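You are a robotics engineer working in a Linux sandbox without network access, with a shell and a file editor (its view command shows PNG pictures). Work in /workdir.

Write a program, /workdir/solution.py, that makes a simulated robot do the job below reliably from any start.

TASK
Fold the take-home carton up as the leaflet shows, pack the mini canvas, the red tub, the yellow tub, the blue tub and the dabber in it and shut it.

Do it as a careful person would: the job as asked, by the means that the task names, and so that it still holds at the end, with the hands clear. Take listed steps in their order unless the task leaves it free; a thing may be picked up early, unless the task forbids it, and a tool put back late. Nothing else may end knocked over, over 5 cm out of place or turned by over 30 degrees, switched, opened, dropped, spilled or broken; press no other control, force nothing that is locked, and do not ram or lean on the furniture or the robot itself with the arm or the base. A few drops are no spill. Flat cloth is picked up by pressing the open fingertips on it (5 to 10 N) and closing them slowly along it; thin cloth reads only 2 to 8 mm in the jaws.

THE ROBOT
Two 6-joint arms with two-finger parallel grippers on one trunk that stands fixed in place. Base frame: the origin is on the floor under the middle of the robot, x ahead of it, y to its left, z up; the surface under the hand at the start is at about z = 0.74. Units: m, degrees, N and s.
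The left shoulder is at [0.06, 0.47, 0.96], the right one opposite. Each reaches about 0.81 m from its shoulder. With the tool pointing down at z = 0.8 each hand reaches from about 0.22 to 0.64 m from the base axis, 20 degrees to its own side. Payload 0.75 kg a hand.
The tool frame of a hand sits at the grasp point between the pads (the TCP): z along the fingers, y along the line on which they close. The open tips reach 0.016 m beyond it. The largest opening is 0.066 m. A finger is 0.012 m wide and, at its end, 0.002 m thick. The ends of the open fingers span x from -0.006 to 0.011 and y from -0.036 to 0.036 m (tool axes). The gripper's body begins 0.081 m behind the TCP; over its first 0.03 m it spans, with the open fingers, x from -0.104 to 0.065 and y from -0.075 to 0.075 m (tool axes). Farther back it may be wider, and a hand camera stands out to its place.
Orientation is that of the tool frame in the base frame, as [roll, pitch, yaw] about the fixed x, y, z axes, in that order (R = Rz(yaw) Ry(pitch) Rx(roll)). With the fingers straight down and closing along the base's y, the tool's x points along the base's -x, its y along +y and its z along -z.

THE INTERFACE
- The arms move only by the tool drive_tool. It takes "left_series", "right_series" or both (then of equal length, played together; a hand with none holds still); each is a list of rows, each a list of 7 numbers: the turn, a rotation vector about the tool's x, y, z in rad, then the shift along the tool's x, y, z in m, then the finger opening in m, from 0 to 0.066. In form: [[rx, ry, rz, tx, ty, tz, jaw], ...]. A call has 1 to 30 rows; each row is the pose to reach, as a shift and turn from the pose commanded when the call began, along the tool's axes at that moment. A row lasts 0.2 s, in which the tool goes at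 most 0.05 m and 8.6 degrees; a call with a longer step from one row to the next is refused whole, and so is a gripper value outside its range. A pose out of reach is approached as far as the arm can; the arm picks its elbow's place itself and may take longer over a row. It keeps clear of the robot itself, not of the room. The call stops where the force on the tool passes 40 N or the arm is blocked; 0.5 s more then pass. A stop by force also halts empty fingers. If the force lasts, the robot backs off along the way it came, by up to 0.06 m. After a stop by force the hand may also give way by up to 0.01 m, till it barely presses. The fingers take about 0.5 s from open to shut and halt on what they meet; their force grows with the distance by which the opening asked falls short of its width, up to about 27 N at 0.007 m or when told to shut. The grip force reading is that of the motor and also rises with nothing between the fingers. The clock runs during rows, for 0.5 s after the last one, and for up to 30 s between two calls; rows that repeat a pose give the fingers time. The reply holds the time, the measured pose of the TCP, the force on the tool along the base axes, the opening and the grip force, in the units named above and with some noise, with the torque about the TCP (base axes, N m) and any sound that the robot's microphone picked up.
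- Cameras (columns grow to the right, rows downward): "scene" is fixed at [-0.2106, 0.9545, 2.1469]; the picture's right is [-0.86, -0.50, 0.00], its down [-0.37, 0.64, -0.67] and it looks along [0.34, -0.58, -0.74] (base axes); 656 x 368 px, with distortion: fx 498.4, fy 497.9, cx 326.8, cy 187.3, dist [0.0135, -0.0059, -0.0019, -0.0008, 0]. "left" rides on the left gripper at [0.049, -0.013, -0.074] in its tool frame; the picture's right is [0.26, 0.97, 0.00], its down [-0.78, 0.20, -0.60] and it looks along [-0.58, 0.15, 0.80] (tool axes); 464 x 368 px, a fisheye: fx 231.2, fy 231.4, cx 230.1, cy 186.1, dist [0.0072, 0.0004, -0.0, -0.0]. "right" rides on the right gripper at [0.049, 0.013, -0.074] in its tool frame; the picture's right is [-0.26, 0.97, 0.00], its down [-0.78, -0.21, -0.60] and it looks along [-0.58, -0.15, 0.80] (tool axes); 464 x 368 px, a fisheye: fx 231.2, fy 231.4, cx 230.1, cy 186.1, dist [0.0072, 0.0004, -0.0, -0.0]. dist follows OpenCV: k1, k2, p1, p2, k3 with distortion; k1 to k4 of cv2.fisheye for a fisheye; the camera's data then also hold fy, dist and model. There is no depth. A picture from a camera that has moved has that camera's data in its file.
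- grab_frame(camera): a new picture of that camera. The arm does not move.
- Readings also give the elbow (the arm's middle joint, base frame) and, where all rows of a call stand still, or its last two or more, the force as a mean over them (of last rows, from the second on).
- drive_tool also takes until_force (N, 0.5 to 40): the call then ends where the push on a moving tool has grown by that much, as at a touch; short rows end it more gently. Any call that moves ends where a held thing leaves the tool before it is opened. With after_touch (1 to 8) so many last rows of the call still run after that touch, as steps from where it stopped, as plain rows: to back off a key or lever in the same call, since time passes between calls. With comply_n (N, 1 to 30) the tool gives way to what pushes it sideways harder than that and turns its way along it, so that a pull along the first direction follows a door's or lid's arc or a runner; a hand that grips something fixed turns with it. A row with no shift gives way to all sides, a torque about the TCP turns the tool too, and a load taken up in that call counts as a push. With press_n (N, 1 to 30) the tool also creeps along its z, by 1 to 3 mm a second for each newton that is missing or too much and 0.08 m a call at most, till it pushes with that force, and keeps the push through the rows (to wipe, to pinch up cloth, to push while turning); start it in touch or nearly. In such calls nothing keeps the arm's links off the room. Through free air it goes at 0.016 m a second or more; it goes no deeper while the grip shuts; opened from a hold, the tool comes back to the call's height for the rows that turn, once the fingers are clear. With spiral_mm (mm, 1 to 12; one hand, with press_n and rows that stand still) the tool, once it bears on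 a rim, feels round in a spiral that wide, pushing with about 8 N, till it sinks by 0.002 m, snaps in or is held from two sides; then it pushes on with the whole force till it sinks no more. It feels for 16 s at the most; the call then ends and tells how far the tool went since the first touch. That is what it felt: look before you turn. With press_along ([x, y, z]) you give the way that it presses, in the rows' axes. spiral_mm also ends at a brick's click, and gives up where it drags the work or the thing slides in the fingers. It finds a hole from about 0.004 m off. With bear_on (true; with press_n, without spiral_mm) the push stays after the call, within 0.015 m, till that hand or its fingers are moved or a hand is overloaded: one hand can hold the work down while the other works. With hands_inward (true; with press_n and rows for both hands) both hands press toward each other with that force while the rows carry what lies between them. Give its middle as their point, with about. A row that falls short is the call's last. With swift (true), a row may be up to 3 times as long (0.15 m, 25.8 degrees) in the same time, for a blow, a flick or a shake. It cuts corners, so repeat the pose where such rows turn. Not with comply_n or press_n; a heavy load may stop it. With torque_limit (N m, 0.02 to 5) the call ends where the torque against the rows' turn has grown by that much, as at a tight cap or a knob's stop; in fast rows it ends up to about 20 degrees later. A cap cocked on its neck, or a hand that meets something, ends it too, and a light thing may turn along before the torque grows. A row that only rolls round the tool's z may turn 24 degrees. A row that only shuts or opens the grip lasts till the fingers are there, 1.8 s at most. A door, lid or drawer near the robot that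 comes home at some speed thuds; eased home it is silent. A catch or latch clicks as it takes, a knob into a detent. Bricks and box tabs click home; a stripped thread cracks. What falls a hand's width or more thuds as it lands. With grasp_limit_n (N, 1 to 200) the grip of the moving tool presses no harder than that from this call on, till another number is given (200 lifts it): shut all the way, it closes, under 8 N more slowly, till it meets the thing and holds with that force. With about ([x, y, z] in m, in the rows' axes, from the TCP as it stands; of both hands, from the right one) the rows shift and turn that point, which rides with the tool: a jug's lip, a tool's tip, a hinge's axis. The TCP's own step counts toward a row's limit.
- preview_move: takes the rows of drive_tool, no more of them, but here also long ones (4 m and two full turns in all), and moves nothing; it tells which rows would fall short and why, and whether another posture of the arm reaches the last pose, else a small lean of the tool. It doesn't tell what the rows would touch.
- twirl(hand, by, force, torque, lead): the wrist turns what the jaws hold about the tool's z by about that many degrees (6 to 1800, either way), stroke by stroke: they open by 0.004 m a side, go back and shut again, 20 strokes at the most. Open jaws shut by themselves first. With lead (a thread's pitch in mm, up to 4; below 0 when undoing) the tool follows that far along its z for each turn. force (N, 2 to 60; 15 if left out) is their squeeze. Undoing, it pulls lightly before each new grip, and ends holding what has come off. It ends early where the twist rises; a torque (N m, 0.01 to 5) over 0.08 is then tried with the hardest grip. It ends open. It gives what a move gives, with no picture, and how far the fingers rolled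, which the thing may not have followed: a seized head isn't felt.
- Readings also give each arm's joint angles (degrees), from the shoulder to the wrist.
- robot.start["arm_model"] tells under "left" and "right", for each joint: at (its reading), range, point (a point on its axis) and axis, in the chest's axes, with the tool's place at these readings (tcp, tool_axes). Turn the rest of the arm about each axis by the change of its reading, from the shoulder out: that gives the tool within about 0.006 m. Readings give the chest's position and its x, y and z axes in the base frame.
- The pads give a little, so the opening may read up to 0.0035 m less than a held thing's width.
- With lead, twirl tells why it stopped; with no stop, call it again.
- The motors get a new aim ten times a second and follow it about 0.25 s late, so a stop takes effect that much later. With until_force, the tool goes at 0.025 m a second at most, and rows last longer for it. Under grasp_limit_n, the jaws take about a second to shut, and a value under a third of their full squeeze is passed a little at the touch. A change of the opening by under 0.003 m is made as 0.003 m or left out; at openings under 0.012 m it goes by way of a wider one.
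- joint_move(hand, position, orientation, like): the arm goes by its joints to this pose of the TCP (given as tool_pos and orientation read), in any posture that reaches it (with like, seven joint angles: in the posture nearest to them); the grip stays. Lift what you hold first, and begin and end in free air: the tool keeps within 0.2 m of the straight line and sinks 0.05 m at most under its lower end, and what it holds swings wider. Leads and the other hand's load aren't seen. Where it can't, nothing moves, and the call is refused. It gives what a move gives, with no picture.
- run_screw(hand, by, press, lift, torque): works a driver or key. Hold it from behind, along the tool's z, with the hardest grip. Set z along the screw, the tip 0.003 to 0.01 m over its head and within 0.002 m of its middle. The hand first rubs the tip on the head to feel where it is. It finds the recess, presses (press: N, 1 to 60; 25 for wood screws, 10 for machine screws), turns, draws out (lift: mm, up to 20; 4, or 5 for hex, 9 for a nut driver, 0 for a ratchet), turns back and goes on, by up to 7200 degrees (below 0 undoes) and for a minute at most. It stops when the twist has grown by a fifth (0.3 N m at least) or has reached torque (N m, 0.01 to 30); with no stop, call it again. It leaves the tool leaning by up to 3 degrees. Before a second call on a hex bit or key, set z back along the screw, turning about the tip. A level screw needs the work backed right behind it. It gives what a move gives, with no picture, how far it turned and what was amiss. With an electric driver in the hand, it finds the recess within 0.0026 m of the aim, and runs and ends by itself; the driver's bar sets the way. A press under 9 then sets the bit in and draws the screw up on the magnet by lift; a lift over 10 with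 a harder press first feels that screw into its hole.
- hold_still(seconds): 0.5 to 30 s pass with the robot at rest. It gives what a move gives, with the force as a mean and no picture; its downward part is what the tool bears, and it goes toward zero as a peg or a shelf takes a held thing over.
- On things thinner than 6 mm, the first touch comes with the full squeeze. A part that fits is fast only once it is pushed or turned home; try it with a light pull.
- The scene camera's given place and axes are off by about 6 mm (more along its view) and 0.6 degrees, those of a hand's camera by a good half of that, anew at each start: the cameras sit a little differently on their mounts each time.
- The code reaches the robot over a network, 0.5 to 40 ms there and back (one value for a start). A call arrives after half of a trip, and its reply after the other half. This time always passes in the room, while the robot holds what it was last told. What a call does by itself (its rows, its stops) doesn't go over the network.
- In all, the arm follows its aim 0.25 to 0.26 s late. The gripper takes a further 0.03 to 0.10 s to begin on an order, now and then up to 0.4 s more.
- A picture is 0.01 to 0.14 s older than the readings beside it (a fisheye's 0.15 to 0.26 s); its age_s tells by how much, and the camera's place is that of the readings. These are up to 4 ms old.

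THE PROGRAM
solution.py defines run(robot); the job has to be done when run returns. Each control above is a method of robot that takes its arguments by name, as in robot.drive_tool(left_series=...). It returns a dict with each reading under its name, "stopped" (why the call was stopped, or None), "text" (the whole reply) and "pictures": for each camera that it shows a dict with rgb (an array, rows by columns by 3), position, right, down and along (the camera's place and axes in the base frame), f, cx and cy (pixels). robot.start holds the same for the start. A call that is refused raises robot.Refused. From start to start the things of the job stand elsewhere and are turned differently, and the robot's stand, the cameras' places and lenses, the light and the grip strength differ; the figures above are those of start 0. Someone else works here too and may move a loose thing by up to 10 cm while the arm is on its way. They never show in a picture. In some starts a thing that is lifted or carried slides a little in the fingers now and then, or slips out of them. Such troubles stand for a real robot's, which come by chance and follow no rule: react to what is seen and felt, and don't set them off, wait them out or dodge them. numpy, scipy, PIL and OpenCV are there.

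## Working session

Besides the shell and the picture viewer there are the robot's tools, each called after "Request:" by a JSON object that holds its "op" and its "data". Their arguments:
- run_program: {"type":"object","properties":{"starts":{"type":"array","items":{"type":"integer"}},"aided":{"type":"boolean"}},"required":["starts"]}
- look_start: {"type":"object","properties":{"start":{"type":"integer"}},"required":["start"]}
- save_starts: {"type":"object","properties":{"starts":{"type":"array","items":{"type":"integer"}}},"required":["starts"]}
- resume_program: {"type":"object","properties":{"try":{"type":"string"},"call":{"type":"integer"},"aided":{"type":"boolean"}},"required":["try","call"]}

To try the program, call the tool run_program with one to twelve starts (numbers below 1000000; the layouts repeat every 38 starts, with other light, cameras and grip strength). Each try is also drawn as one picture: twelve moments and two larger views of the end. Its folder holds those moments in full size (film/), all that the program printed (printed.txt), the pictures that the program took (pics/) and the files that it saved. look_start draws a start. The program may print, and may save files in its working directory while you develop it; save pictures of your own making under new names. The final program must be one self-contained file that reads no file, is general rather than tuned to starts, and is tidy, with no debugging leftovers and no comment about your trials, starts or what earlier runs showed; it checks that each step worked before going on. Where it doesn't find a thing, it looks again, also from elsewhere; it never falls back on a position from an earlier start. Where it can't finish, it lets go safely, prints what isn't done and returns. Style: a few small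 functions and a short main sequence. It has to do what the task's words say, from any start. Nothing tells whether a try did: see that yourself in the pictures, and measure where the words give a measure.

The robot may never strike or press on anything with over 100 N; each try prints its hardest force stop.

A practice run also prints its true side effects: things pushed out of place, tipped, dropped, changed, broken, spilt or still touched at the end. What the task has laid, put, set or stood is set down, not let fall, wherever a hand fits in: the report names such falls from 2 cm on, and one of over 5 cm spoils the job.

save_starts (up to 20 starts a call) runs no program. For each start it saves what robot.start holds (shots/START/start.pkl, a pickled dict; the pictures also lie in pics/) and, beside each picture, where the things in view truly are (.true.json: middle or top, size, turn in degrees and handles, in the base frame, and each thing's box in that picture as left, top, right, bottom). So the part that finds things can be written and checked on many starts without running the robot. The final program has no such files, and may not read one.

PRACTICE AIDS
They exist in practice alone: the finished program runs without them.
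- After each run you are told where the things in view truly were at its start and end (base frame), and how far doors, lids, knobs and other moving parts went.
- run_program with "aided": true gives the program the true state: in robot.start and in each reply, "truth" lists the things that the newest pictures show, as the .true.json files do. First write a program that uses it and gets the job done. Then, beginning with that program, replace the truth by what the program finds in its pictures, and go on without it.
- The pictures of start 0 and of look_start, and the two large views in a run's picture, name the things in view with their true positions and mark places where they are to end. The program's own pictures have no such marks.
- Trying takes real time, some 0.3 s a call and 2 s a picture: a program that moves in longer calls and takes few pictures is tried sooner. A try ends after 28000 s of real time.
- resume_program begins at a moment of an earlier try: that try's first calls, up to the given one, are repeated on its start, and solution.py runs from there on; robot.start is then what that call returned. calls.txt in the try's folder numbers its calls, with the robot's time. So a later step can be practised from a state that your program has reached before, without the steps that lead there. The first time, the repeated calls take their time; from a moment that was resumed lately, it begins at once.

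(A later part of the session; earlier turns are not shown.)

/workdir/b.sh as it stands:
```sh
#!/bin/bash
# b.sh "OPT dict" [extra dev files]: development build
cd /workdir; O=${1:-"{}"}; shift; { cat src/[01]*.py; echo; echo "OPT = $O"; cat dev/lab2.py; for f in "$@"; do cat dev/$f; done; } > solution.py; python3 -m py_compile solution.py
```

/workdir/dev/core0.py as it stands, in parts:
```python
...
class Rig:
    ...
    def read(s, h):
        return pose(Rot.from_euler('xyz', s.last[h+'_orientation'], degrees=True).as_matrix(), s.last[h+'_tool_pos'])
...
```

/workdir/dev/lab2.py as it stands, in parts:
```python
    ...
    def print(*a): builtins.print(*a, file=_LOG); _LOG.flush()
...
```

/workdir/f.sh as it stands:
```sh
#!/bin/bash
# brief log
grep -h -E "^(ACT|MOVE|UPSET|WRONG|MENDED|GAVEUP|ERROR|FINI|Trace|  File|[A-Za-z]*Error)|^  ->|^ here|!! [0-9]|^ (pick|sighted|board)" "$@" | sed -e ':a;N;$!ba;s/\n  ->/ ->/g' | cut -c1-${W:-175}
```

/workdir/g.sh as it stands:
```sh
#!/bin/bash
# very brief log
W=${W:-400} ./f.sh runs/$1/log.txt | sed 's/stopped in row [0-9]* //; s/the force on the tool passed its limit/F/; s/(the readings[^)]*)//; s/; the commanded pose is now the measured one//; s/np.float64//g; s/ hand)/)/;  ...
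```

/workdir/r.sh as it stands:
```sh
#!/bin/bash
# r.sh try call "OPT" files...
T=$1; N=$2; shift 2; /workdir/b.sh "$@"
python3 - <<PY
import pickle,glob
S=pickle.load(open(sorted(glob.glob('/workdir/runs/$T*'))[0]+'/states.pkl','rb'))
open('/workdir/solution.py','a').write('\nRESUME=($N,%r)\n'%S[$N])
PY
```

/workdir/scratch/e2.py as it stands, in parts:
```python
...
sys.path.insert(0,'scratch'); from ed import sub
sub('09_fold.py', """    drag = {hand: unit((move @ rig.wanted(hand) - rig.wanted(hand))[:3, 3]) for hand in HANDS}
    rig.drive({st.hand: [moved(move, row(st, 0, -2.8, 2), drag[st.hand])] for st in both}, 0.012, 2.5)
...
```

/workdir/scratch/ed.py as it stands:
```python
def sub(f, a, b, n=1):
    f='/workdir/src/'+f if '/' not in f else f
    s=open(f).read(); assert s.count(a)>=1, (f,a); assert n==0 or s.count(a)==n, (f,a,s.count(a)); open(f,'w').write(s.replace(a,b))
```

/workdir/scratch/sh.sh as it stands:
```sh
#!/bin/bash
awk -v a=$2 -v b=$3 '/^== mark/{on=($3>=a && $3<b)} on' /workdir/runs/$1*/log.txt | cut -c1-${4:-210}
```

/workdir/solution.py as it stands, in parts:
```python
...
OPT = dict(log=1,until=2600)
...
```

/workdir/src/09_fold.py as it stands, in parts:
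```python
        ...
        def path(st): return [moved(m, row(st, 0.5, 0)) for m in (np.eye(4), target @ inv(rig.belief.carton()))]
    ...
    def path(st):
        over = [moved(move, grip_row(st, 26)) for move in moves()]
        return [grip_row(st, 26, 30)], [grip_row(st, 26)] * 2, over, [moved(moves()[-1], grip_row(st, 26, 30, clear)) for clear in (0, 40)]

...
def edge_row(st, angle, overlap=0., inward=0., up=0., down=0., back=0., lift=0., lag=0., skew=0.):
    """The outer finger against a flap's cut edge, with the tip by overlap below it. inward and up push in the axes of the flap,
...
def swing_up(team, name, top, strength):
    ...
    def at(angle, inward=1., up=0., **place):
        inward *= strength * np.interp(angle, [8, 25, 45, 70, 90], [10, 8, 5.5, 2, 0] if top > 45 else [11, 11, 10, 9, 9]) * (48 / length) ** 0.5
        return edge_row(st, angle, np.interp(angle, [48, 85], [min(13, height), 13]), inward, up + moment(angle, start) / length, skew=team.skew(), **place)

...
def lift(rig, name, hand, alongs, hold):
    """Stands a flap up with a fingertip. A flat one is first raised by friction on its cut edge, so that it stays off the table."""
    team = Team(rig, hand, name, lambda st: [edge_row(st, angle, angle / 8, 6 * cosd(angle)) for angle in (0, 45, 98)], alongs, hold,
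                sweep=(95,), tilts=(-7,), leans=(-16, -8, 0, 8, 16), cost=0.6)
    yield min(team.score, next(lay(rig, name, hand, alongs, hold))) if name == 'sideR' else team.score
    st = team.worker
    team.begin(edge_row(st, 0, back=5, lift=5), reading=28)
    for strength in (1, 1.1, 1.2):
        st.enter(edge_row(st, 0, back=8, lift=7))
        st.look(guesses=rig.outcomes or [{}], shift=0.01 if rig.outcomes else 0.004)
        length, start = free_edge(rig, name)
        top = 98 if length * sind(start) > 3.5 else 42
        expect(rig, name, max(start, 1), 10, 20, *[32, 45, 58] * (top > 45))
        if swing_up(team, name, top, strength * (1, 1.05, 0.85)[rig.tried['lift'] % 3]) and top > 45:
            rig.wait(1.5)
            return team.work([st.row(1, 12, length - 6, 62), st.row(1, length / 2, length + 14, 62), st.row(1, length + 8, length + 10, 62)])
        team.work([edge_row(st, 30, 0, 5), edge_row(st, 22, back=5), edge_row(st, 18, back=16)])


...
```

```bash
cd /workdir; ./g.sh 082_start293 | cut -c1-170 | head -120
```

```text
sideR lift 2.7 -> 42 t=46 [.365 -.199] -5 sideR=53(52) 
sideR lay 5.2 -> 60 t=70 [.366 -.199] -5 sideR=82(81) fearR=-13(-2) bearR=-4(-1) 
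 here -22.1
MOVE haul [0.39 -0.11] 15 -> 70 t=87 [ .394 -.113] 15 fearR=-13(-2) 
sideL lift 4.2 -> 115 t=144 [.392 -.111] 15 sideL=21(22) fearR=-13(-2) 
sideL lift 4.3
MENDED fearR -13 -1 -1.5 -> 141 t=172 [0.39 -.108] 15 sideL=50(51) fearR=-1(-2) 
sideL lay 11.8
UPSET 155 (left): F at 40 N -> 162 t=200 [0.4 -0.11] 16 sideL=77(81) fearL=-9(0) 
fearR fe 4.6 -> 180 t=227 [.404 -.109] 19 fearR=69(76) 
fearL fe 7.9 -> 197 t=252 [.407 -.109] 19 fearL=74(74) fearR=76(76) 
bearR fe 7.1 -> 216 t=276 [.406 -.109] 18 bearR=97(97) 
 here -4.2
MOVE haul [.425 -0.11 ] 16 -> 226 t=311 [ .423 -.109] 16 
 here -0.3
bearL fe -0.3
MENDED fearL 72 60 58.3 -> 246 t=356 [.426 -.109] 15 fearL=60(58) bearL=97(96) 
front lift 6.9 -> 292 t=413 [.425 -.109] 15 front=47(43) top=4(14) inner=5(1) sideR=76(76) 
front crease_lip 2.9
 !! 300 (right): the held thing left the tool; -> 306 t=436 [.432 -0.11 ] 14 front=18(19) top=65(58) inner=-7(1) fearL=65(74) 
front roll_front 10.3
WRONG 324 {'front': -22}
 !! 344 heard: click, click -> 352 t=493 [.431 -.106] 14 front=90(89) top=90(82) inner=91(97) sideL=90(nan) fearL=90(90) sideR=93(
back fold_back 9.7 -> 376 t=530 [0.43 -.108] 14 top=90(82) inner=90(97) back=34(34) tipped tilt 33
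wingR lift 6.2 -> 427 t=591 [.431 -.109] 14 sideR=89(nan) wingR=51(50) tipped tilt 33
 here -0.3
MOVE haul [0.39 -.135] -1 -> 437 t=608 [ 0.43 -.109] 15 top=90(82) inner=90(97) tilt 0
wingR lay 1.9 -> 457 t=635 [.433 -.111] 16 wingR=95(96) tilt 0
 here -3.3
MOVE haul [0.37 -.175] -1 -> 467 t=659 [ .372 -.177] -2 top=90(82) inner=90(97) tilt 0
wingL lift 3.1 -> 510 t=717 [.376 -.177] -1 tilt 0
wingL lift 3.5 -> 554 t=772 [.374 -.178] -2 tilt 0
wingL lift 4.4 -> 598 t=827 [.376 -.178] -1 tilt 0
 here -0.9
MOVE haul [0.39 -.155] -11 -> 608 t=846 [ .392 -.155] -11 top=90(82) inner=90(97) back=30(31) tilt 0
wingL lift 4.1 -> 651 t=901 [.402 -0.16 ] -10 tilt 0
wingL lift 3.7 -> 693 t=955 [.407 -.163] -9 tilt 0
 here 0.7
MOVE haul [0.37 -.155] -1 -> 703 t=977 [ .372 -.154] -1 top=89(82) inner=90(97) tilt 0
wingL lift 3.5 -> 747 t=1032 [.372 -.156] -1 tilt 0
 here 0.8
MOVE haul [0.39 -.175] -11 -> 757 t=1052 [ .391 -.172] -12 top=90(82) inner=90(97) tilt 0
wingL lift 4.1 -> 800 t=1107 [.398 -.176] -11 tilt 0
wingL lift 1.7
WRONG 831 {'wingL': -46}
MENDED wingL 33 49 49.5 -> 844 t=1166 [.402 -.178] -10 wingL=49(50) tilt 0
wingL lay 7.2 -> 866 t=1192 [.401 -.178] -10 wingL=96(95) tilt 0
flap lift 6.0 -> 905 t=1239 [.399 -.181] -10 flap=48(46) tilt 0
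flap lay 6.2 -> 925 t=1266 [.399 -.182] -10 flap=69(68) tilt 0
mini canvas search 4
 sighted mini canvas -0.03 [0.74 .5225 0.74 ] 0 true [.503, -.476, .754] -76.0
 sighted mini canvas 0.68 [.4975 -0.48 .746 ] -78 true [.503, -.476, .754] -76.0
 sighted red tub 0.55 [.4175 0.4 .746 ] 0 true [.413, .407, .756] -148.0
 sighted red tub -0.05 [.235 -.6675 0.74 ] 0 true [.413, .407, .756] -148.0
 sighted yellow tub 0.57 [.4575 0.34 .746 ] 0 true [.451, .346, .756] -108.0
 sighted yellow tub 0.06 [0.48 -0.5 .746] 0 true [.451, .346, .756] -108.0
 sighted blue tub -0.05 [.2375 .465 0.74 ] 0 true [0.49, .285, .756] -68.0
 sighted blue tub -0.05 [.235 -.6675 0.74 ] 0 true [0.49, .285, .756] -68.0
 sighted dabber 0.13 [.485 .5325 0.74 ] 54 true [0.39, -0.5, .754] 14.0
 sighted dabber 0.57 [.3875 -.5025 .746 ] 12 true [0.39, -0.5, .754] 14.0 -> 928 t=1269 [ .399 -.182] -10 top=90(83) inner=90(96) 
mini canvas pick 14.4
 pick mini canvas right lean 0 take 14.0 put 14.4
 sighted mini canvas 0.67 [.4995 -0.48 .746 ] -78 true [.503, -.476, .754] -76.0
 sighted mini canvas 0.67 [.4995 -.481 .746 ] -78 true [.503, -.476, .754] -76.0 -> 937 t=1281 [ .399 -.182] -10 top=90(83) inner=
mini canvas place 4
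 sighted mini canvas 0.71 [.3553 -.2189 .7428] -12 true [.356, -.213, .751] -11.0 -> 946 t=1289 [ .399 -.182] -10 top=90(83) inner
 here -77.3
MOVE haul [.385 -.085] 0 -> 956 t=1302 [ .387 -.083] 0 top=90(83) inner=89(96) tilt 0
red tub pick 9.6
 pick red tub left lean -27 take 13.3 put 12.3
 sighted red tub 0.56 [.4195 .402 .746 ] 0 true [.413, .407, .756] -148.0
 sighted red tub 0.57 [.4185 .402 .746 ] 0 true [.413, .407, .756] -148.0 -> 965 t=1313 [ .387 -.083] 0 top=90(83) inner=89(96) ti
red tub place 4
 sighted red tub 0.56 [.3837 -.0703 .7428] 0 true [.382, -.062, .753] 40.0 -> 974 t=1324 [ .385 -.086] -1 top=89(83) inner=89(96) 
yellow tub pick 13.2
 pick yellow tub left lean -15 take 14.7 put 14.7
 sighted yellow tub 0.59 [.4575 0.34 .746 ] 0 true [.451, .346, .756] -108.0
 sighted yellow tub 0.57 [.4575 .339 .746 ] 0 true [.451, .346, .756] -108.0 -> 983 t=1334 [ .385 -.086] -1 top=89(83) inner=89(96
yellow tub place 4
 sighted yellow tub 0.52 [.3514 -.0236 .7428] 0 true [0.35, -.018, .753] -138.0 -> 992 t=1344 [ .385 -.086] -1 top=89(83) inner=89
blue tub search 4
 sighted blue tub -0.05 [.2725 .355 0.74 ] 0 true [0.49, .285, .756] -68.0
 sighted blue tub -0.05 [0.22 -.5325 0.74 ] 0 true [0.49, .285, .756] -68.0
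 sighted blue tub 0.50 [.4925 .2775 .746 ] 0 true [0.49, .285, .756] -68.0
 sighted blue tub 0.51 [.4925 0.28 .746 ] 0 true [0.49, .285, .756] -68.0
 sighted blue tub -0.05 [.2325 -.525 0.74 ] 0 true [0.49, .285, .756] -68.0
 sighted blue tub -0.05 [0.23 -.2975 0.74 ] 0 true [0.49, .285, .756] -68.0 -> 998 t=1348 [ .385 -.085] -1 top=89(83) inner=89(96)
blue tub pick 5.4
 pick blue tub left lean 15 take 11.9 put 6.9
 sighted blue tub 0.57 [.4945 .278 .746 ] 0 true [0.49, .285, .756] -68.0
 sighted blue tub 0.58 [.4945 .279 .746 ] 0 true [0.49, .285, .756] -68.0 -> 1007 t=1358 [ .385 -.085] -1 top=89(83) inner=89(96) 
blue tub place 4
 sighted blue tub 0.58 [.4314 -.0245 .7428] 0 true [0.43, -0.02, .753] -57.0 -> 1016 t=1368 [ .386 -.085] -1 top=89(83) bearR=96(8
dabber pick 13.8
 pick dabber right lean 0 take 14.2 put 13.8
 sighted dabber 0.64 [.3875 -.5025 .746 ] 12 true [0.39, -0.5, .754] 14.0
 sighted dabber 0.69 [.3895 -.5025 .746 ] 12 true [0.39, -0.5, .754] 14.0 -> 1025 t=1380 [ .386 -.085] -1 top=89(83) inner=89(96) 
dabber place 4
 sighted dabber 0.68 [.4351 -.1067 .7428] 84 true [.435, -.105, .751] 89.0 -> 1034 t=1388 [ .387 -.085] 0 top=89(83) inner=89(96) 
lid shut 14.3 -> 1067 t=1430 [.377 -.089] 1 top=90(83) inner=90(96) back=92(88) lid=86(94) flap=94(85) bearL=96(90) tilt 0
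FINISHED
```

```bash
cd /workdir; scratch/sh.sh 082_start293 467 554 | cut -c1-200 | head -80
```

```text
== mark 467 wingL
ACT wingL lift 3.1
 stances wingL r along 190 lean -30 tilt 0 side -1 score 3.1;
 see 469 r 0.83 0.83x292 
 stances wingL l along 220 lean 0 tilt -7 side 1 score 5.0;
 see 474 l 0.88 0.88x75 
 see 477 l 0.80 0.80x61 
 #481 edge /12 | l [-94 217  7] e[2 -3 3] F[-22 12 21] gap 64.6/9 | hold 29 | | [0.373, -0.16, 0.786] -1.0 28
 #482 up /12 | l [-47 225 28] e[47 6 12] F[0 0 -5] gap 61.8/0 | hold 24 | | [0.373, -0.16, 0.786] -1.0 28
 see 486 l 0.80 0.80x61 
 #490 edge /12 | l [-95 218  4] e[2 -2 1] F[-20  8 13] gap 64.6/9 | hold 27 | | [0.373, -0.16, 0.786] -1.0 28
 #491 up /12 | l [-94 218 11] e[1 -2 -5] F[-17  2 -8] gap 64.6/9 | hold 30 | wingL=9 | [0.373, -0.16, 0.786] -1.0 28
 #492 up 29 0.9 6 /12 | l [-38 228 36] e[52 9 11] F[1 -1 -5] gap 62.1/0 | hold 26 | wingL=0 | [0.373, -0.16, 0.786] -1.0 28
 see 496 l 0.81 0.81x61 
 #500 edge /12 | l [-95 218  4] e[2 -2 1] F[-24 14 15] gap 65.3/10 | hold 27 | | [0.374, -0.16, 0.786] -1.0 28
 #501 up /12 | l [-94 217 10] e[1 -3 -6] F[-19  3 -8] gap 65.3/10 | hold 29 | wingL=8 | [0.374, -0.16, 0.786] -1.0 28
 #502 up 29 1.1 8 /12 | l [-34 227 39] e[56 8 15] F[3 -4 -5] gap 62.1/0 | hold 30 | wingL=0 | [0.374, -0.16, 0.786] -1.0 28
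 see 506 lr 0.90 0.93x98 0.90x147 
 see 510 lr 0.80 0.00x0 0.80x65 
  -> 510 t=717 [ 0.376 -0.177] -1  tilt 0
== mark 510 wingL
ACT wingL lift 3.5
 stances wingL r along 190 lean -30 tilt 0 side -1 score 4.4;
 see 512 r 0.84 0.84x271 
 stances wingL l along 220 lean 0 tilt -7 side -1 score 3.5;
 see 517 l 0.80 0.80x164 
 see 520 l 0.79 0.79x119 
 #524 edge /16 | l [-95 219  5] e[1 -1 1] F[-23 13 16] gap 64.6/9 | hold 30 | | [0.374, -0.162, 0.786] -1.0 27
 #525 up /16 | l [-95 218 10] e[0 -2 -6] F[-18  2 -9] gap 65.3/11 | hold 30 | wingL=7 | [0.374, -0.162, 0.786] -1.0 27
 #526 up 29 1.0 7 /16 | l [-39 228 36] e[51 9 12] F[0 -0 -4] gap 62.1/0 | hold 31 | wingL=0 | [0.373, -0.162, 0.786] -1.0 27
 see 530 l 0.79 0.79x118 
 #534 edge /16 | l [-95 217  5] e[1 -3 2] F[-24 14 15] gap 64.6/8 | hold 29 | | [0.373, -0.162, 0.786] -1.0 27
 #535 up /16 | l [-94 217 11] e[0 -3 -5] F[-20  3 -9] gap 65.0/10 | hold 29 | wingL=8 | [0.373, -0.162, 0.786] -1.0 27
 #536 up 31 0.9 6 /16 | l [-36 231 35] e[54 12 11] F[-1 1 -5] gap 62.1/0 | hold 30 | wingL=0 | [0.373, -0.162, 0.786] -1.0 27
 see 540 l 0.80 0.80x119 
 #544 edge /16 | l [-94 218  5] e[2 -2 2] F[-28 19 16] gap 65.3/10 | hold 30 | | [0.373, -0.162, 0.786] -1.0 27
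 #545 up /16 | l [-94 217  9] e[0 -3 -7] F[-19  1 -9] gap 65.3/11 | hold 33 | wingL=5 | [0.374, -0.162, 0.786] -1.0 27
 #546 up 29 1.3 9 /15 | l [-30 231 37] e[60 12 15] F[-1 1 -5] gap 62.1/0 | hold 31 | wingL=0 | [0.374, -0.162, 0.786] -1.0 27
 see 550 lr 0.90 0.90x255 0.90x304 
 see 554 lr 0.79 0.32x5 0.79x62 
  -> 554 t=772 [ 0.374 -0.178] -2  tilt 0
```

```bash
cd /workdir; scratch/sh.sh 082_start293 800 844 | cut -c1-200 | head -60; grep -h "stances wing" runs/082_start293/log.txt
```

```text
== mark 800 wingL
ACT wingL lift 1.7
 stances wingL r along 190 lean -30 tilt 0 side -1 score 4.4;
 see 802 r 0.86 0.86x275 
 stances wingL l along 220 lean 16 tilt -7 side -1 score 1.7;
 see 807 l 0.84 0.84x208 
 see 810 l 0.82 0.82x157 
 #813 edge /15 | l [-94 215  7] e[2 -1 1] F[-24  9 14] gap 65.3/11 | hold 29 | | [0.4, -0.16, 0.786] -10.0 27
 #814 up /15 | l [-93 214 11] e[2 -1 -6] F[-22  5 -8] gap 65.9/11 | hold 28 | wingL=8 | [0.4, -0.161, 0.786] -10.0 27
 #815 up 29 1.1 7 /15 | l [-40 229 47] e[51 14 21] F[-2 2 -5] gap 62.1/0 | hold 31 | wingL=2 | [0.4, -0.161, 0.786] -10.0 27
 see 819 l 0.83 0.83x167 
 #823 edge /14 | l [-94 213  6] e[2 -2 1] F[-25 11 17] gap 65.3/12 | hold 28 | | [0.401, -0.161, 0.786] -10.0 27
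 #824 up /14 | l [-94 213  9] e[1 -2 -8] F[-21  3 -8] gap 65.3/12 | hold 31 | wingL=6 | [0.401, -0.161, 0.786] -10.0 27
 #825 up 29 1.4 10 /14 | l [-92 212 18] e[-0 -3 -6] F[-26  7 -7] gap 65.6/12 | hold 31 | wingL=18 | [0.403, -0.162, 0.786] -10.0 27
 #826 up 41 2.4 7 /14 | l [-52 217 44] e[33 2 12] F[-7 -1 -5] gap 62.4/3 | hold 29 | wingL=98 | [0.402, -0.162, 0.786] -10.0 27
 #827 up 42 -2.0 0 /14 | l [-56 220 43] e[30 5 12] F[-2 -1 1] gap 62.4/1 | hold 27 | wingL=93 | [0.402, -0.162, 0.786] -10.0 27
 see 831 l 0.68 0.68x169 wingL-46
WRONG 831 {'wingL': -46}
 #835 edge /14 | l [-61 224 13] e[34 9 7] F[-13  6  3] gap 62.7/2 | hold 32 | wingL=74 | [0.402, -0.162, 0.786] -10.0 27
 #836 up /14 | l [-59 221 23] e[33 6 6] F[-8  2 -10] gap 63.0/4 | hold 29 | wingL=86 | [0.402, -0.162, 0.786] -10.0 27
 see 840 lr 0.77 0.77x231 0.77x273 wingL-17
MENDED wingL 33 49 49.5
 see 844 lr 0.83 0.29x5 0.83x87 
  -> 844 t=1166 [ 0.402 -0.178] -10 wingL=49(50)  tilt 0
 stances wingR r along 205 lean 0 tilt 42 side -1 score 6.2;
 stances wingR l along 220 lean 0 tilt -7 side 1 score 14.1;
 stances wingR r along 175 lean 42 tilt 0 side -1 score 1.9;
 stances wingR l along 295 lean -8 tilt -10 side 1 score 2.1;
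 stances wingL r along 190 lean -30 tilt 0 side -1 score 3.1;
 stances wingL l along 220 lean 0 tilt -7 side 1 score 5.0;
 stances wingL r along 190 lean -30 tilt 0 side -1 score 4.4;
 stances wingL l along 220 lean 0 tilt -7 side -1 score 3.5;
 stances wingL r along 190 lean -30 tilt 0 side -1 score 4.4;
 stances wingL l along 220 lean 0 tilt -7 side 1 score 6.6;
 stances wingL r along 190 lean -30 tilt 0 side -1 score 6.2;
 stances wingL l along 220 lean 16 tilt -7 side 1 score 4.1;
 stances wingL r along 190 lean -30 tilt 0 side -1 score 5.5;
 stances wingL l along 220 lean 8 tilt -7 side 1 score 3.7;
 stances wingL r along 190 lean -30 tilt 0 side -1 score 4.2;
 stances wingL l along 220 lean 0 tilt -7 side -1 score 3.5;
 stances wingL r along 190 lean -30 tilt 0 side -1 score 4.4;
 stances wingL l along 220 lean 16 tilt -7 side 1 score 4.1;
 stances wingL r along 190 lean -30 tilt 0 side -1 score 4.4;
 stances wingL l along 220 lean 16 tilt -7 side -1 score 1.7;
 stances wingL r along 195 lean -30 tilt 15 side -1 score 7.2;
 stances wingL l along 280 lean 8 tilt -10 side 1 score 13.0;
```

```bash
cd /workdir; cat > scratch/swings.py <<'E'
import glob,re,sys,collections
rows=[]
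for d in sorted(sum((glob.glob(f'runs/{r}_start*') for r in sys.argv[1:]),[])):
    try: L=open(d+'/log.txt').read().split('\n')
    except FileNotFoundError: continue
    n=int(d.split('start')[1]); cur=None; c=collections.Counter(); F=collections.defaultdict(list)
    for l in L:
        m=re.match(r'ACT (\S+) (\S+)',l)
        if m: cur=m[1] if m[2]=='lift' else None
        if l.startswith('MOVE'): cur=None
        if cur and re.match(r' #\d+ edge',l): c[cur]+=1
    rows.append((n%38,n,d[5:8],c))
for lay,n,r,c in sorted(rows,key=lambda r:r[:2]):
    print(lay,n,r,' '.join(f'{k}={c[k]}' for k in ('sideR','sideL','front','wingR','wingL','flap')))
E
python3 scratch/swings.py 072 075 077 082
```

```text
0 228 072 sideR=2 sideL=2 front=5 wingR=2 wingL=2 flap=2
0 304 082 sideR=2 sideL=2 front=3 wingR=2 wingL=2 flap=2
1 229 072 sideR=2 sideL=2 front=3 wingR=2 wingL=3 flap=2
2 230 072 sideR=2 sideL=3 front=3 wingR=3 wingL=2 flap=2
2 306 082 sideR=2 sideL=2 front=2 wingR=2 wingL=2 flap=2
3 231 072 sideR=2 sideL=2 front=2 wingR=3 wingL=1 flap=2
4 232 072 sideR=2 sideL=2 front=3 wingR=2 wingL=2 flap=2
4 308 082 sideR=3 sideL=2 front=3 wingR=2 wingL=4 flap=2
5 233 072 sideR=2 sideL=2 front=2 wingR=2 wingL=2 flap=5
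5 271 075 sideR=4 sideL=2 front=2 wingR=3 wingL=2 flap=2
6 234 072 sideR=2 sideL=2 front=2 wingR=2 wingL=2 flap=2
6 310 082 sideR=2 sideL=2 front=2 wingR=2 wingL=4 flap=2
7 235 072 sideR=0 sideL=0 front=0 wingR=0 wingL=0 flap=0
7 273 075 sideR=3 sideL=2 front=2 wingR=2 wingL=2 flap=2
8 236 072 sideR=3 sideL=2 front=2 wingR=2 wingL=2 flap=2
8 312 082 sideR=2 sideL=2 front=2 wingR=2 wingL=3 flap=3
9 237 072 sideR=2 sideL=2 front=3 wingR=3 wingL=2 flap=2
10 238 072 sideR=2 sideL=2 front=3 wingR=2 wingL=2 flap=2
10 314 082 sideR=2 sideL=3 front=3 wingR=4 wingL=4 flap=2
11 239 072 sideR=2 sideL=2 front=2 wingR=2 wingL=2 flap=2
12 240 075 sideR=2 sideL=2 front=3 wingR=2 wingL=2 flap=2
13 241 075 sideR=2 sideL=2 front=2 wingR=2 wingL=2 flap=2
14 242 075 sideR=2 sideL=2 front=3 wingR=2 wingL=3 flap=2
15 243 075 sideR=3 sideL=2 front=2 wingR=2 wingL=2 flap=2
16 244 075 sideR=2 sideL=2 front=3 wingR=4 wingL=2 flap=2
16 282 077 sideR=2 sideL=2 front=2 wingR=4 wingL=2 flap=2
16 320 082 sideR=3 sideL=2 front=3 wingR=7 wingL=2 flap=2
17 245 075 sideR=5 sideL=3 front=2 wingR=2 wingL=2 flap=2
17 283 077 sideR=5 sideL=3 front=3 wingR=2 wingL=2 flap=2
18 246 075 sideR=2 sideL=2 front=3 wingR=2 wingL=2 flap=2
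18 284 082 sideR=2 sideL=2 front=3 wingR=2 wingL=2 flap=2
19 247 075 sideR=2 sideL=2 front=3 wingR=2 wingL=2 flap=3
20 248 075 sideR=3 sideL=2 front=4 wingR=2 wingL=2 flap=2
21 249 075 sideR=4 sideL=3 front=2 wingR=2 wingL=2 flap=2
22 250 077 sideR=2 sideL=2 front=3 wingR=2 wingL=2 flap=3
23 251 077 sideR=5 sideL=2 front=4 wingR=3 wingL=2 flap=2
23 289 082 sideR=3 sideL=2 front=2 wingR=3 wingL=2 flap=2
24 252 077 sideR=2 sideL=2 front=3 wingR=2 wingL=2 flap=2
25 253 077 sideR=2 sideL=2 front=4 wingR=3 wingL=2 flap=2
26 254 077 sideR=2 sideL=2 front=2 wingR=3 wingL=2 flap=2
27 255 077 sideR=3 sideL=2 front=2 wingR=3 wingL=2 flap=2
27 293 082 sideR=2 sideL=4 front=3 wingR=3 wingL=24 flap=2
28 256 077 sideR=2 sideL=2 front=2 wingR=2 wingL=2 flap=2
29 257 077 sideR=2 sideL=4 front=3 wingR=2 wingL=2 flap=2
29 295 082 sideR=2 sideL=2 front=2 wingR=2 wingL=3 flap=2
30 258 077 sideR=2 sideL=2 front=3 wingR=2 wingL=2 flap=2
30 296 082 sideR=2 sideL=2 front=2 wingR=2 wingL=2 flap=2
31 259 077 sideR=2 sideL=2 front=3 wingR=2 wingL=2 flap=2
```

```bash
cd /workdir; for r in 077_start255 082_start284 082_start308 082_start310 082_start314 082_start296; do echo $r; awk '/^ACT/{on=($2=="wingL"&&$3=="lift")} /^MOVE/{on=0} on' runs/$r/log.txt | grep -E "stances wingL l|#[0-9]+ (edge|up)" | cut -c1-130 | head -9; done; sed -n 60,76p dev/lab2.py | cut -c1-260
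```

```text
077_start255
 stances wingL l along 220 lean 0 tilt -7 side 1 score 4.9;
 #550 edge /12 | l [-95 217  4] e[2 -3 1] F[-16  6  7] gap 64.1/6 | hold 25 | back=28 | [0.373, -0.159, 0.787] -1.0 28
 #551 up /12 | l [-94 216 13] e[1 -3 -3] F[-14 -1 -9] gap 64.4/8 | hold 27 | wingL=13 | [0.373, -0.159, 0.787] -1.0 28
 #552 up 32 0.4 3 /12 | l [-90 217 24] e[1 -3 -1] F[-15  3 -5] gap 64.1/7 | hold 27 | wingL=30 | [0.373, -0.159, 0.787] -1.0 28
 #553 up 42 0.5 0 /12 | l [-87 216 30] e[0 -3 -1] F[-14  3 -2] gap 63.8/6 | hold 25 | wingL=40 | [0.373, -0.159, 0.787] -1.0 28
 #561 edge /13 | l [-93 220  5] e[0 0 1] F[-17 10 11] gap 64.1/7 | hold 29 | wingL=14 | [0.373, -0.159, 0.787] -1.0 28
 #562 up /13 | l [-93 220  6] e[-2 -0 -3] F[-14  6 -3] gap 63.8/6 | hold 27 | wingL=16 | [0.373, -0.159, 0.787] -1.0 28
 #563 up 38 0.7 5 /13 | l [-88 220 16] e[-2 -0 -1] F[-15  8 -3] gap 63.8/6 | hold 26 | wingL=31 | [0.373, -0.159, 0.787] -1.0 28
 #564 up 53 1.2 4 /13 | l [-75 218 27] e[4 -2 3] F[-8 2 -4] gap 63.0/3 | hold 28 | wingL=59 | [0.373, -0.159, 0.787] -1.0 28
082_start284
 stances wingL l along 220 lean 0 tilt -7 side 1 score 4.6;
 #445 edge /14 | l [-93 222 -0] e[3 2 -4] F[-18 10  6] gap 64.3/7 | hold 27 | | [0.373, -0.121, 0.786] 0.0 28
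 #446 up /14 | l [-92 221 12] e[3 1 -4] F[-17  7 -9] gap 64.3/8 | hold 29 | wingL=18 | [0.374, -0.121, 0.786] 0.0 28
 #447 up 31 0.5 4 /14 | l [-83 220 28] e[8 0 2] F[-14  8 -2] gap 63.8/5 | hold 28 | wingL=47 | [0.374, -0.121, 0.786] 0.0 28
 #448 up 42 -0.8 0 /14 | l [-71 219 35] e[16 -1 3] F[-7 0 -6] gap 62.8/2 | hold 26 | wingL=69 | [0.374, -0.121, 0.786] 0.0 28
 #456 edge /14 | l [-81 220 12] e[7 0 -2] F[-9 5 5] gap 62.8/3 | hold 27 | wingL=44 | [0.374, -0.121, 0.786] 0.0 28
 #457 up /14 | l [-77 221 15] e[7 1 -3] F[-3 -3 -6] gap 62.5/1 | hold 26 | wingL=51 | [0.374, -0.121, 0.786] 0.0 28
 #458 up 59 -0.5 0 /14 | l [-72 223 22] e[3 2 -4] F[-3 1 -9] gap 62.5/2 | hold 29 | wingL=62 | [0.374, -0.121, 0.786] 0.0 28
 #459 up 76 -0.6 0 /14 | l [-65 222 28] e[-1 2 -3] F[-7 5 -6] gap 62.8/2 | hold 28 | wingL=74 | [0.374, -0.121, 0.786] 0.0 28
082_start308
 stances wingL l along 220 lean 0 tilt -7 side 1 score 4.9;
 #450 edge /12 | l [-94 220  4] e[2 -1 1] F[-19  9 10] gap 65.0/7 | hold 32 | back=28 | [0.393, -0.143, 0.787] -1.0 28
 #451 up /12 | l [-93 219 12] e[2 -1 -3] F[-15  1 -10] gap 65.3/9 | hold 25 | wingL=12 | [0.393, -0.143, 0.787] -1.0 28
 #452 up 31 0.5 4 /12 | l [-47 229 36] e[43 9 11] F[-0 -0 -4] gap 62.0/0 | hold 25 | wingL=0 | [0.392, -0.143, 0.787] -1.0 28
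 #460 edge /13 | l [-94 219  4] e[3 -1 0] F[-18  7 12] gap 65.7/9 | hold 26 | | [0.392, -0.143, 0.787] -1.0 28
 #461 up /13 | l [-93 219 12] e[2 -1 -4] F[-17  2 -10] gap 65.7/9 | hold 28 | wingL=11 | [0.392, -0.143, 0.787] -1.0 28
 #462 up 31 0.6 4 /13 | l [-44 231 36] e[47 12 11] F[-0 0 -4] gap 62.0/0 | hold 28 | wingL=3 | [0.392, -0.143, 0.787] -1.0 28
 #470 edge /13 | l [-93 221  4] e[3 1 0] F[-22 10 14] gap 66.0/10 | hold 31 | | [0.392, -0.143, 0.787] -1.0 28
 #471 up /13 | l [-93 221 11] e[2 1 -5] F[-19  6 -7] gap 66.0/9 | hold 31 | wingL=12 | [0.392, -0.143, 0.787] -1.0 28
082_start310
 stances wingL l along 220 lean 0 tilt -7 side 1 score 5.0;
 #469 edge /16 | l [-94 219  5] e[3 -1 2] F[-20 12 11] gap 65.9/7 | hold 28 | | [0.392, -0.117, 0.786] -1.0 28
 #470 up /16 | l [-93 219 13] e[2 -1 -2] F[-16  3 -10] gap 65.9/8 | hold 28 | wingL=13 | [0.392, -0.117, 0.786] -1.0 28
 #471 up 33 0.3 2 /16 | l [-54 227 35] e[36 8 9] F[-1 0 -5] gap 62.4/0 | hold 29 | wingL=0 | [0.391, -0.117, 0.786] -1.0 28
 #477 edge /14 | l [-94 219  5] e[2 -1 1] F[-20  7 11] gap 65.9/8 | hold 27 | | [0.39, -0.118, 0.787] -1.0 28
 #478 up /14 | l [-94 219 13] e[2 -1 -3] F[-18  5 -9] gap 65.9/9 | hold 29 | wingL=12 | [0.39, -0.118, 0.787] -1.0 28
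 #479 up 32 0.4 3 /14 | l [-50 229 36] e[40 9 10] F[-1 2 -5] gap 62.1/0 | hold 29 | wingL=5 | [0.39, -0.118, 0.787] -1.0 28
 #485 edge /14 | l [-93 219  5] e[3 -1 1] F[-22  9 13] gap 65.9/7 | hold 32 | | [0.39, -0.118, 0.787] 0.0 28
 #486 up /14 | l [-91 219 14] e[3 -1 -2] F[-18  1 -5] gap 65.9/8 | hold 31 | wingL=17 | [0.39, -0.118, 0.787] 0.0 28
082_start314
 stances wingL l along 220 lean 0 tilt -7 side 1 score 4.9;
 #493 edge /13 | l [-94 219  4] e[2 -1 1] F[-17  7 11] gap 64.4/8 | hold 27 | | [0.386, -0.143, 0.785] -2.0 27
 #494 up /13 | l [-94 219 12] e[1 -1 -3] F[-18  5 -9] gap 64.1/8 | hold 27 | wingL=11 | [0.386, -0.143, 0.785] -2.0 27
 #495 up 31 0.5 4 /13 | l [-49 227 36] e[42 8 11] F[-0 1 -4] gap 61.9/0 | hold 28 | wingL=0 | [0.386, -0.143, 0.785] -2.0 27
 #502 edge /13 | l [-100 220  -0] e[-3 -1 -3] F[-21 11  7] gap 64.4/10 | hold 31 | | [0.386, -0.143, 0.785] -2.0 27
 #503 up /13 | l [-100 220  1] e[-4 -1 -14] F[-17 -2 -22] gap 64.4/9 | hold 30 | | [0.386, -0.142, 0.785] -2.0 27
 #504 up 20 3.1 22 /13 | l [-100 219  3] e[-5 -2 -15] F[-14 -5 -26] gap 65.0/11 | hold 28 | | [0.386, -0.142, 0.785] -2.0 27
 #505 up 23 4.0 22 /13 | l [-100 219  3] e[-5 -2 -16] F[-17 -4 -30] gap 65.0/10 | hold 30 | | [0.386, -0.142, 0.785] -2.0 27
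 #506 up 26 4.0 24 /13 | l [-41 220 50] e[51 1 27] F[-1 0 -3] gap 61.9/0 | hold 30 | | [0.386, -0.142, 0.785] -1.0 27
082_start296
 stances wingL l along 220 lean 0 tilt -7 side -1 score 3.5;
 #434 edge /15 | l [-94 221  0] e[2 1 -3] F[-16  8  4] gap 64.0/8 | hold 31 | | [0.378, -0.116, 0.787] 2.0 28
 #435 up /15 | l [-93 219 13] e[2 -1 -3] F[-17  5 -9] gap 64.4/8 | hold 27 | wingL=18 | [0.379, -0.117, 0.787] 2.0 28
 #436 up 32 0.4 3 /15 | l [-81 218 30] e[9 -2 5] F[-12  3 -3] gap 63.6/5 | hold 28 | wingL=51 | [0.379, -0.117, 0.787] 2.0 28
 #437 up 42 -1.4 0 /15 | l [-71 219 35] e[16 -1 4] F[-6 1 -4] gap 62.8/2 | hold 27 | wingL=69 | [0.379, -0.117, 0.787] 2.0 28
 #445 edge /15 | l [-79 220 13] e[8 -0 -1] F[-9 6 4] gap 62.8/2 | hold 30 | wingL=47 | [0.379, -0.117, 0.787] 2.0 28
 #446 up /15 | l [-77 220 15] e[7 -0 -3] F[-4 -2 -5] gap 62.4/2 | hold 28 | wingL=52 | [0.379, -0.117, 0.787] 2.0 28
 #447 up 59 -0.5 0 /15 | l [-72 222 22] e[3 2 -4] F[-3 -0 -9] gap 62.4/2 | hold 28 | wingL=63 | [0.379, -0.117, 0.787] 2.0 28
 #448 up 76 -0.7 0 /15 | l [-66 221 28] e[-1 0 -3] F[-7 4 -7] gap 62.8/2 | hold 28 | wingL=74 | [0.379, -0.117, 0.787] 2.0 28
        a = s.belief.angles(); C = s.belief.carton(); was = s.__dict__.setdefault('reported', {}); out = []
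        for n in HINGES:
            t = s.truth.get(n, {}).get('now', np.nan) if n in s.seen else np.nan
            if abs(a[n] - was.get(n, 0)) > 4 or abs(a[n] - t) > 6: out.append(f'{n}={a[n]:.0f}({t:.0f})'); was[n] = a[n]
        print(f'  -> {s.robot.n} t={s.robot.clock:.0f}', C[:2, 3].round(3), round(yaw_of(C)), *out, 'tipped' * s.belief.tipped, f"tilt {s.truth.get('carton', {}).get('tilt')}" * int(a['back'] > 5))
    def state(s, tag, *hands, view=None, both=0):
        if not OPT.get('log', 1): return
        C = s.belief.carton(); out = f' #{s.robot.n} {tag}'
        for h in hands:
            a = s.arm[h]
            if h != hands[0] and not both: out += f' | hold {norm(a.force):.0f}'; continue
            out += f" | {h[0]} {(apply(inv(C) @ s.tool(h), TIP) * 1000).round(0)} e{(C[:3, :3].T @ (a.read - a.goal)[:3, 3] * 1000).round(0)} F{(C[:3, :3].T @ a.force).round(0)} gap {a.gap * 1000:.1f}/{a.grip:.0f}"
        new = {n: s.truth[n]['now'] for n in HINGES if n in s.fresh and abs(s.truth[n]['now'] - s.said.get(n, 0)) > 1.6}; s.said.update(new)
        t = s.truth.get('carton'); out += ' | ' + ' '.join(f'{n}={v:.0f}' for n, v in new.items()) + (f" | {t['centre']} {t['yaw']} {t['tilt']}" if t else '')
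        print(out.replace('. ', ' ').replace('.]', ']').replace('  ', ' ').replace('[ ', '['))
        if SIM and OPT.get('touch'): print('      ', SIM.touch())
        if SIM and OPT.get('view'): SIM.view(**{**VIEW, **OPT['view']}, tag=tag)
```

```bash
cd /workdir; python3 - <<'E'
import sys
sys.path.insert(0,'scratch')
from ed import sub
sub('09_fold.py', """        return edge_row(st, angle, np.interp(angle, [48, 85]""", """        inward *= np.interp(angle - start, [0, 6], [1, OPT.get('firm', 1) if top < 45 else 1]) #dev
        return edge_row(st, angle, np.interp(angle, [48, 85]""")
E
./r.sh 082_start293 467 "dict(log=1,until=670,firm=1.35)"
```

```text
(no output)
```

Request:
{"op": "resume_program", "data": {"try": "082_start293", "call": 467, "aided": true}}

```text
start 293: the program ran to its end; ended at 715 s after 43 calls; force stops 1, the hardest at 40 N; side effects: none; picture: runs/083_start293/film.png
truly, at the start (base frame, m): take-home carton middle [0.366, -0.195, 0.741], turned -4.0 degrees; mini canvas middle [0.503, -0.476, 0.754], turned -76.0 degrees; take-home carton inside top [0.367, -0.193, 0.743], turned -4.0 degrees; red tub middle [0.413, 0.407, 0.756], turned -148.0 degrees; yellow tub middle [0.451, 0.346, 0.756], turned -108.0 degrees; blue tub middle [0.49, 0.285, 0.756], turned -68.0 degrees; dabber middle [0.39, -0.5, 0.754], turned 14.0 degrees; take-home carton right side middle [0.482, -0.203, 0.741], turned to 0.0 degrees (shut 90.0, open 0.0); take-home carton back wall middle [0.375, -0.074, 0.741], turned to -0.0 degrees (shut 90.0, open 0.0); take-home carton left side middle [0.251, -0.187, 0.741], turned to 0.0 degrees (shut 90.0, open 0.0); take-home carton front wall middle [0.358, -0.315, 0.741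], turned to -0.0 degrees (shut 90.0, open 0.0); take-home carton lid middle [0.383, 0.041, 0.741], turned to 0.0 degrees (shut 90.0, open 0.0); take-home carton wall top middle [0.356, -0.343, 0.741], turned to -0.0 degrees (shut 90.0, open 0.0); take-home carton left lid wing middle [0.278, 0.052, 0.741], turned to 0.0 degrees (shut 90.0, open 0.0); take-home carton right back ear middle [0.49, -0.083, 0.741], turned to 0.0 degrees (shut 90.0, open 0.0); take-home carton lid flap middle [0.391, 0.152, 0.741], turned to 0.0 degrees (shut 90.0, open 0.0)
truly, at the end (base frame, m): take-home carton middle [0.388, -0.173, 0.741], turned 0.0 degrees; mini canvas middle [0.503, -0.476, 0.754], turned -76.0 degrees; take-home carton inside top [0.388, -0.172, 0.743], turned 0.0 degrees; red tub middle [0.413, 0.407, 0.756], turned -148.0 degrees; yellow tub middle [0.451, 0.346, 0.756], turned -108.0 degrees; blue tub middle [0.49, 0.285, 0.756], turned -68.0 degrees; dabber middle [0.39, -0.5, 0.754], turned 14.0 degrees; take-home carton right lid wing middle [0.472, 0.036, 0.832], turned to 96.3 degrees (shut 90.0, open 0.0); take-home carton lid middle [0.387, 0.043, 0.814], turned to -0.7 degrees (shut 90.0, open 0.0); take-home carton lid flap middle [0.386, 0.138, 0.871], turned to 0.2 degrees (shut 90.0, open 0.0); take-home carton back wall middle [0.387, -0.056, 0.754], turned to 31.7 degrees (shut 90.0, open 0.0); take-home carton right back ear middle [0.452, -0.082, 0.766], turned to 95.4 degrees (shut 90.0, open 0.0); take-home carton left lid wing middle [0.281, 0.044, 0.817], turned to 5.6 degrees (shut 90.0, open 0.0); take-home carton left back ear middle [0.322, -0.083, 0.766], turned to 95.3 degrees (shut 90.0, open 0.0); tub board middle [0.462, 0.343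, 0.749], turned -148.0 degrees; take-home carton right side middle [0.48, -0.173, 0.766], turned to 88.8 degrees (shut 90.0, open 0.0)
truly, parts that move: take-home carton right side turns from 90 (shut) to 0 (open) degrees: 0 at the start, 0 to 142 on the way, 88.8 at the end; take-home carton back wall turns from 90 (shut) to 0 (open) degrees: -0 at the start, -0.2 to 91.4 on the way, 31.7 at the end; take-home carton left side turns from 90 (shut) to 0 (open) degrees: 0 at the start, 0 to 141.4 on the way, 88.8 at the end; take-home carton front wall turns from 90 (shut) to 0 (open) degrees: -0 at the start, -0 to 93.7 on the way, 89.4 at the end; take-home carton lid turns from 90 (shut) to 0 (open) degrees: 0 at the start, -1.7 to 0.4 on the way, -0.7 at the end; take-home carton wall top turns from 90 (shut) to 0 (open) degrees: -0 at the start, -0.5 to 101.3 on the way, 82.4 at the end; take-home carton left lid wing turns from 90 (shut) to 0 (open) degrees: 0 at the start, 0 to 9.5 on the way, 5.6 at the end; take-home carton right back ear turns from 90 (shut) to 0 (open) degrees: 0 at the start, -15.9 to 172 on the way, 95.4 at the end
```

```bash
cd /workdir; cat runs/083*/log.txt | cut -c1-170 | head -60
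```

```text
== mark 467 wingL
ACT wingL lift 3.1
 stances wingL r along 190 lean -30 tilt 0 side -1 score 3.1;
 see 469 r 0.83 0.83x294 
 stances wingL l along 220 lean 0 tilt -7 side 1 score 5.0;
 see 473 l 0.87 0.87x75 
 see 476 l 0.83 0.83x61 
 #480 edge /11 | l [-95 217  5] e[2 -3 1] F[-19  7 14] gap 64.6/9 | hold 25 | | [0.373, -0.159, 0.786] -1.0 28
 #481 up /12 | l [-93 216 11] e[2 -4 -5] F[-23  7 -8] gap 65.3/11 | hold 31 | wingL=9 | [0.375, -0.16, 0.786] -1.0 28
 #482 up 30 0.9 6 /12 | l [-29 231 37] e[61 12 12] F[3 -2 -4] gap 62.1/0 | hold 28 | wingL=0 | [0.374, -0.16, 0.786] -1.0 28
 see 486 l 0.83 0.83x60 
 #490 edge /12 | l [-94 216  4] e[2 -3 1] F[-24 13 15] gap 64.6/9 | hold 28 | | [0.375, -0.16, 0.786] -1.0 28
 #491 up /12 | l [-93 215 11] e[2 -4 -5] F[-23  2 -9] gap 65.6/12 | hold 29 | wingL=10 | [0.376, -0.16, 0.787] -1.0 28
 #492 up 30 0.8 6 /12 | l [-27 236 35] e[63 17 11] F[-1 1 -4] gap 62.1/0 | hold 29 | wingL=0 | [0.375, -0.16, 0.787] -1.0 28
 see 496 l 0.80 0.80x61 
 #500 edge /10 | l [-95 218  4] e[2 -2 1] F[-23 13 12] gap 65.0/10 | hold 26 | | [0.375, -0.16, 0.787] -1.0 28
 #501 up /10 | l [-89 214 11] e[6 -5 -5] F[-24  4 -8] gap 65.6/11 | hold 28 | wingL=9 | [0.384, -0.161, 0.787] 0.0 28
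 #502 up 31 0.6 4 /10 | l [-20 242 32] e[69 23 7] F[2 -1 -4] gap 62.1/0 | hold 28 | wingL=6 | [0.385, -0.161, 0.787] 0.0 28
 see 506 lr 0.93 0.93x90 0.93x158 
 see 510 lr 0.81 0.00x0 0.81x64 
  -> 510 t=715 [ 0.387 -0.178] 0 wingL=5(6)  tilt 0
== mark 510 end
```

```bash
cd /workdir; python3 - <<'E'
import sys
sys.path.insert(0,'scratch')
from ed import sub
sub('09_fold.py', """        return edge_row(st, angle, np.interp(angle, [48, 85]""", """        up += np.interp(angle - start, [0, 6, 17, 30], [0, 1, 1, 0]) * OPT.get('boost', 0) * (top < 45) #dev
        return edge_row(st, angle, np.interp(angle, [48, 85]""")
sub('09_fold.py', """sweep=(95,), tilts=(-7,), leans=(-16, -8, 0, 8, 16), cost=0.6)""", """sweep=(95,), tilts=(OPT.get('tilt', -7),), leans=OPT.get('leans', (-16, -8, 0, 8, 16)), cost=0.6)""")
E
./r.sh 082_start293 467 "dict(log=1,until=670,boost=2.5)"
```

```text
(no output)
```

Request:
{"op": "resume_program", "data": {"try": "082_start293", "call": 467, "aided": true}}

```text
start 293: the program ran to its end; ended at 713 s after 42 calls; force stops 0; side effects: none; picture: runs/084_start293/film.png
truly, at the start (base frame, m): take-home carton middle [0.366, -0.195, 0.741], turned -4.0 degrees; mini canvas middle [0.503, -0.476, 0.754], turned -76.0 degrees; take-home carton inside top [0.367, -0.193, 0.743], turned -4.0 degrees; red tub middle [0.413, 0.407, 0.756], turned -148.0 degrees; yellow tub middle [0.451, 0.346, 0.756], turned -108.0 degrees; blue tub middle [0.49, 0.285, 0.756], turned -68.0 degrees; dabber middle [0.39, -0.5, 0.754], turned 14.0 degrees; take-home carton right side middle [0.482, -0.203, 0.741], turned to 0.0 degrees (shut 90.0, open 0.0); take-home carton back wall middle [0.375, -0.074, 0.741], turned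 to -0.0 degrees (shut 90.0, open 0.0); take-home carton left side middle [0.251, -0.187, 0.741], turned to 0.0 degrees (shut 90.0, open 0.0); take-home carton front wall middle [0.358, -0.315, 0.741], turned to -0.0 degrees (shut 90.0, open 0.0); take-home carton lid middle [0.383, 0.041, 0.741], turned to 0.0 degrees (shut 90.0, open 0.0); take-home carton wall top middle [0.356, -0.343, 0.741], turned to -0.0 degrees (shut 90.0, open 0.0); take-home carton left lid wing middle [0.278, 0.052, 0.741], turned to 0.0 degrees (shut 90.0, open 0.0); take-home carton right back ear middle [0.49, -0.083, 0.741], turned to 0.0 degrees (shut 90.0, open 0.0); take-home carton lid flap middle [0.391, 0.152, 0.741], turned to 0.0 degrees (shut 90.0, open 0.0)
truly, at the end (base frame, m): take-home carton middle [0.375, -0.173, 0.741], turned -1.0 degrees; mini canvas middle [0.503, -0.476, 0.754], turned -76.0 degrees; take-home carton inside top [0.375, -0.171, 0.743], turned -1.0 degrees; red tub middle [0.413, 0.407, 0.756], turned -148.0 degrees; yellow tub middle [0.451, 0.346, 0.756], turned -108.0 degrees; blue tub middle [0.49, 0.285, 0.756], turned -68.0 degrees; dabber middle [0.39, -0.5, 0.754], turned 14.0 degrees; take-home carton right lid wing middle [0.462, 0.036, 0.831], turned to 96.4 degrees (shut 90.0, open 0.0); take-home carton lid middle [0.378, 0.044, 0.813], turned to -0.7 degrees (shut 90.0, open 0.0); take-home carton lid flap middle [0.379, 0.14, 0.869], turned to 0.2 degrees (shut 90.0, open 0.0); take-home carton right back ear middle [0.441, -0.083, 0.766], turned to 95.4 degrees (shut 90.0, open 0.0); take-home carton back wall middle [0.376, -0.055, 0.754], turned to 31.2 degrees (shut 90.0, open 0.0); take-home carton left lid wing middle [0.272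, 0.048, 0.815], turned to 0.2 degrees (shut 90.0, open 0.0); take-home carton left back ear middle [0.311, -0.081, 0.766], turned to 95.3 degrees (shut 90.0, open 0.0); take-home carton right side middle [0.467, -0.174, 0.766], turned to 88.8 degrees (shut 90.0, open 0.0); tub board middle [0.462, 0.343, 0.749], turned -148.0 degrees
truly, parts that move: take-home carton right side turns from 90 (shut) to 0 (open) degrees: 0 at the start, 0 to 88.8 on the way, 88.8 at the end; take-home carton back wall turns from 90 (shut) to 0 (open) degrees: -0 at the start, -0 to 31.5 on the way, 31.2 at the end; take-home carton left side turns from 90 (shut) to 0 (open) degrees: 0 at the start, 0 to 88.8 on the way, 88.8 at the end; take-home carton front wall turns from 90 (shut) to 0 (open) degrees: -0 at the start, -0 to 89.4 on the way, 89.4 at the end; take-home carton lid turns from 90 (shut) to 0 (open) degrees: 0 at the start, -1.7 to 0.1 on the way, -0.7 at the end; take-home carton wall top turns from 90 (shut) to 0 (open) degrees: -0 at the start, -0 to 82.4 on the way, 82.4 at the end; take-home carton left lid wing turns from 90 (shut) to 0 (open) degrees: 0 at the start, 0 to 0.2 on the way, 0.2 at the end; take-home carton right back ear turns from 90 (shut) to 0 (open) degrees: 0 at the start, 0 to 95.4 on the way, 95.4 at the end
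```

```bash
cd /workdir; cat runs/084*/log.txt | grep -v " see " | cut -c1-170 | head -60
```

```text
== mark 467 wingL
ACT wingL lift 3.1
 stances wingL r along 190 lean -30 tilt 0 side -1 score 3.1;
 stances wingL l along 220 lean 0 tilt -7 side 1 score 5.0;
 #482 edge /13 | l [-95 219  4] e[2 -1 1] F[-21 12 16] gap 64.6/8 | hold 26 | | [0.373, -0.16, 0.786] -1.0 28
 #483 up /14 | l [-40 225 33] e[53 6 17] F[1 -1 -4] gap 62.1/0 | hold 27 | | [0.375, -0.16, 0.786] -1.0 28
 #491 edge /14 | l [-94 218  4] e[2 -2 1] F[-23 13 19] gap 65.3/10 | hold 28 | | [0.375, -0.16, 0.786] -1.0 28
 #492 up /14 | l [-36 228 34] e[57 9 17] F[-2 0 -4] gap 62.1/0 | hold 29 | | [0.375, -0.161, 0.786] -1.0 28
 #500 edge /14 | l [-94 218  4] e[2 -2 1] F[-24 14 10] gap 65.0/9 | hold 27 | | [0.375, -0.161, 0.786] -1.0 28
 #501 up /14 | l [-33 228 34] e[60 9 17] F[-0 0 -5] gap 62.1/0 | hold 32 | | [0.375, -0.161, 0.786] -1.0 28
  -> 509 t=713 [ 0.376 -0.177] -1  tilt 0
== mark 509 end
```

```bash
cd /workdir; ./r.sh 082_start293 467 "dict(log=1,until=670,tilt=-16)"
```

```text
(no output)
```

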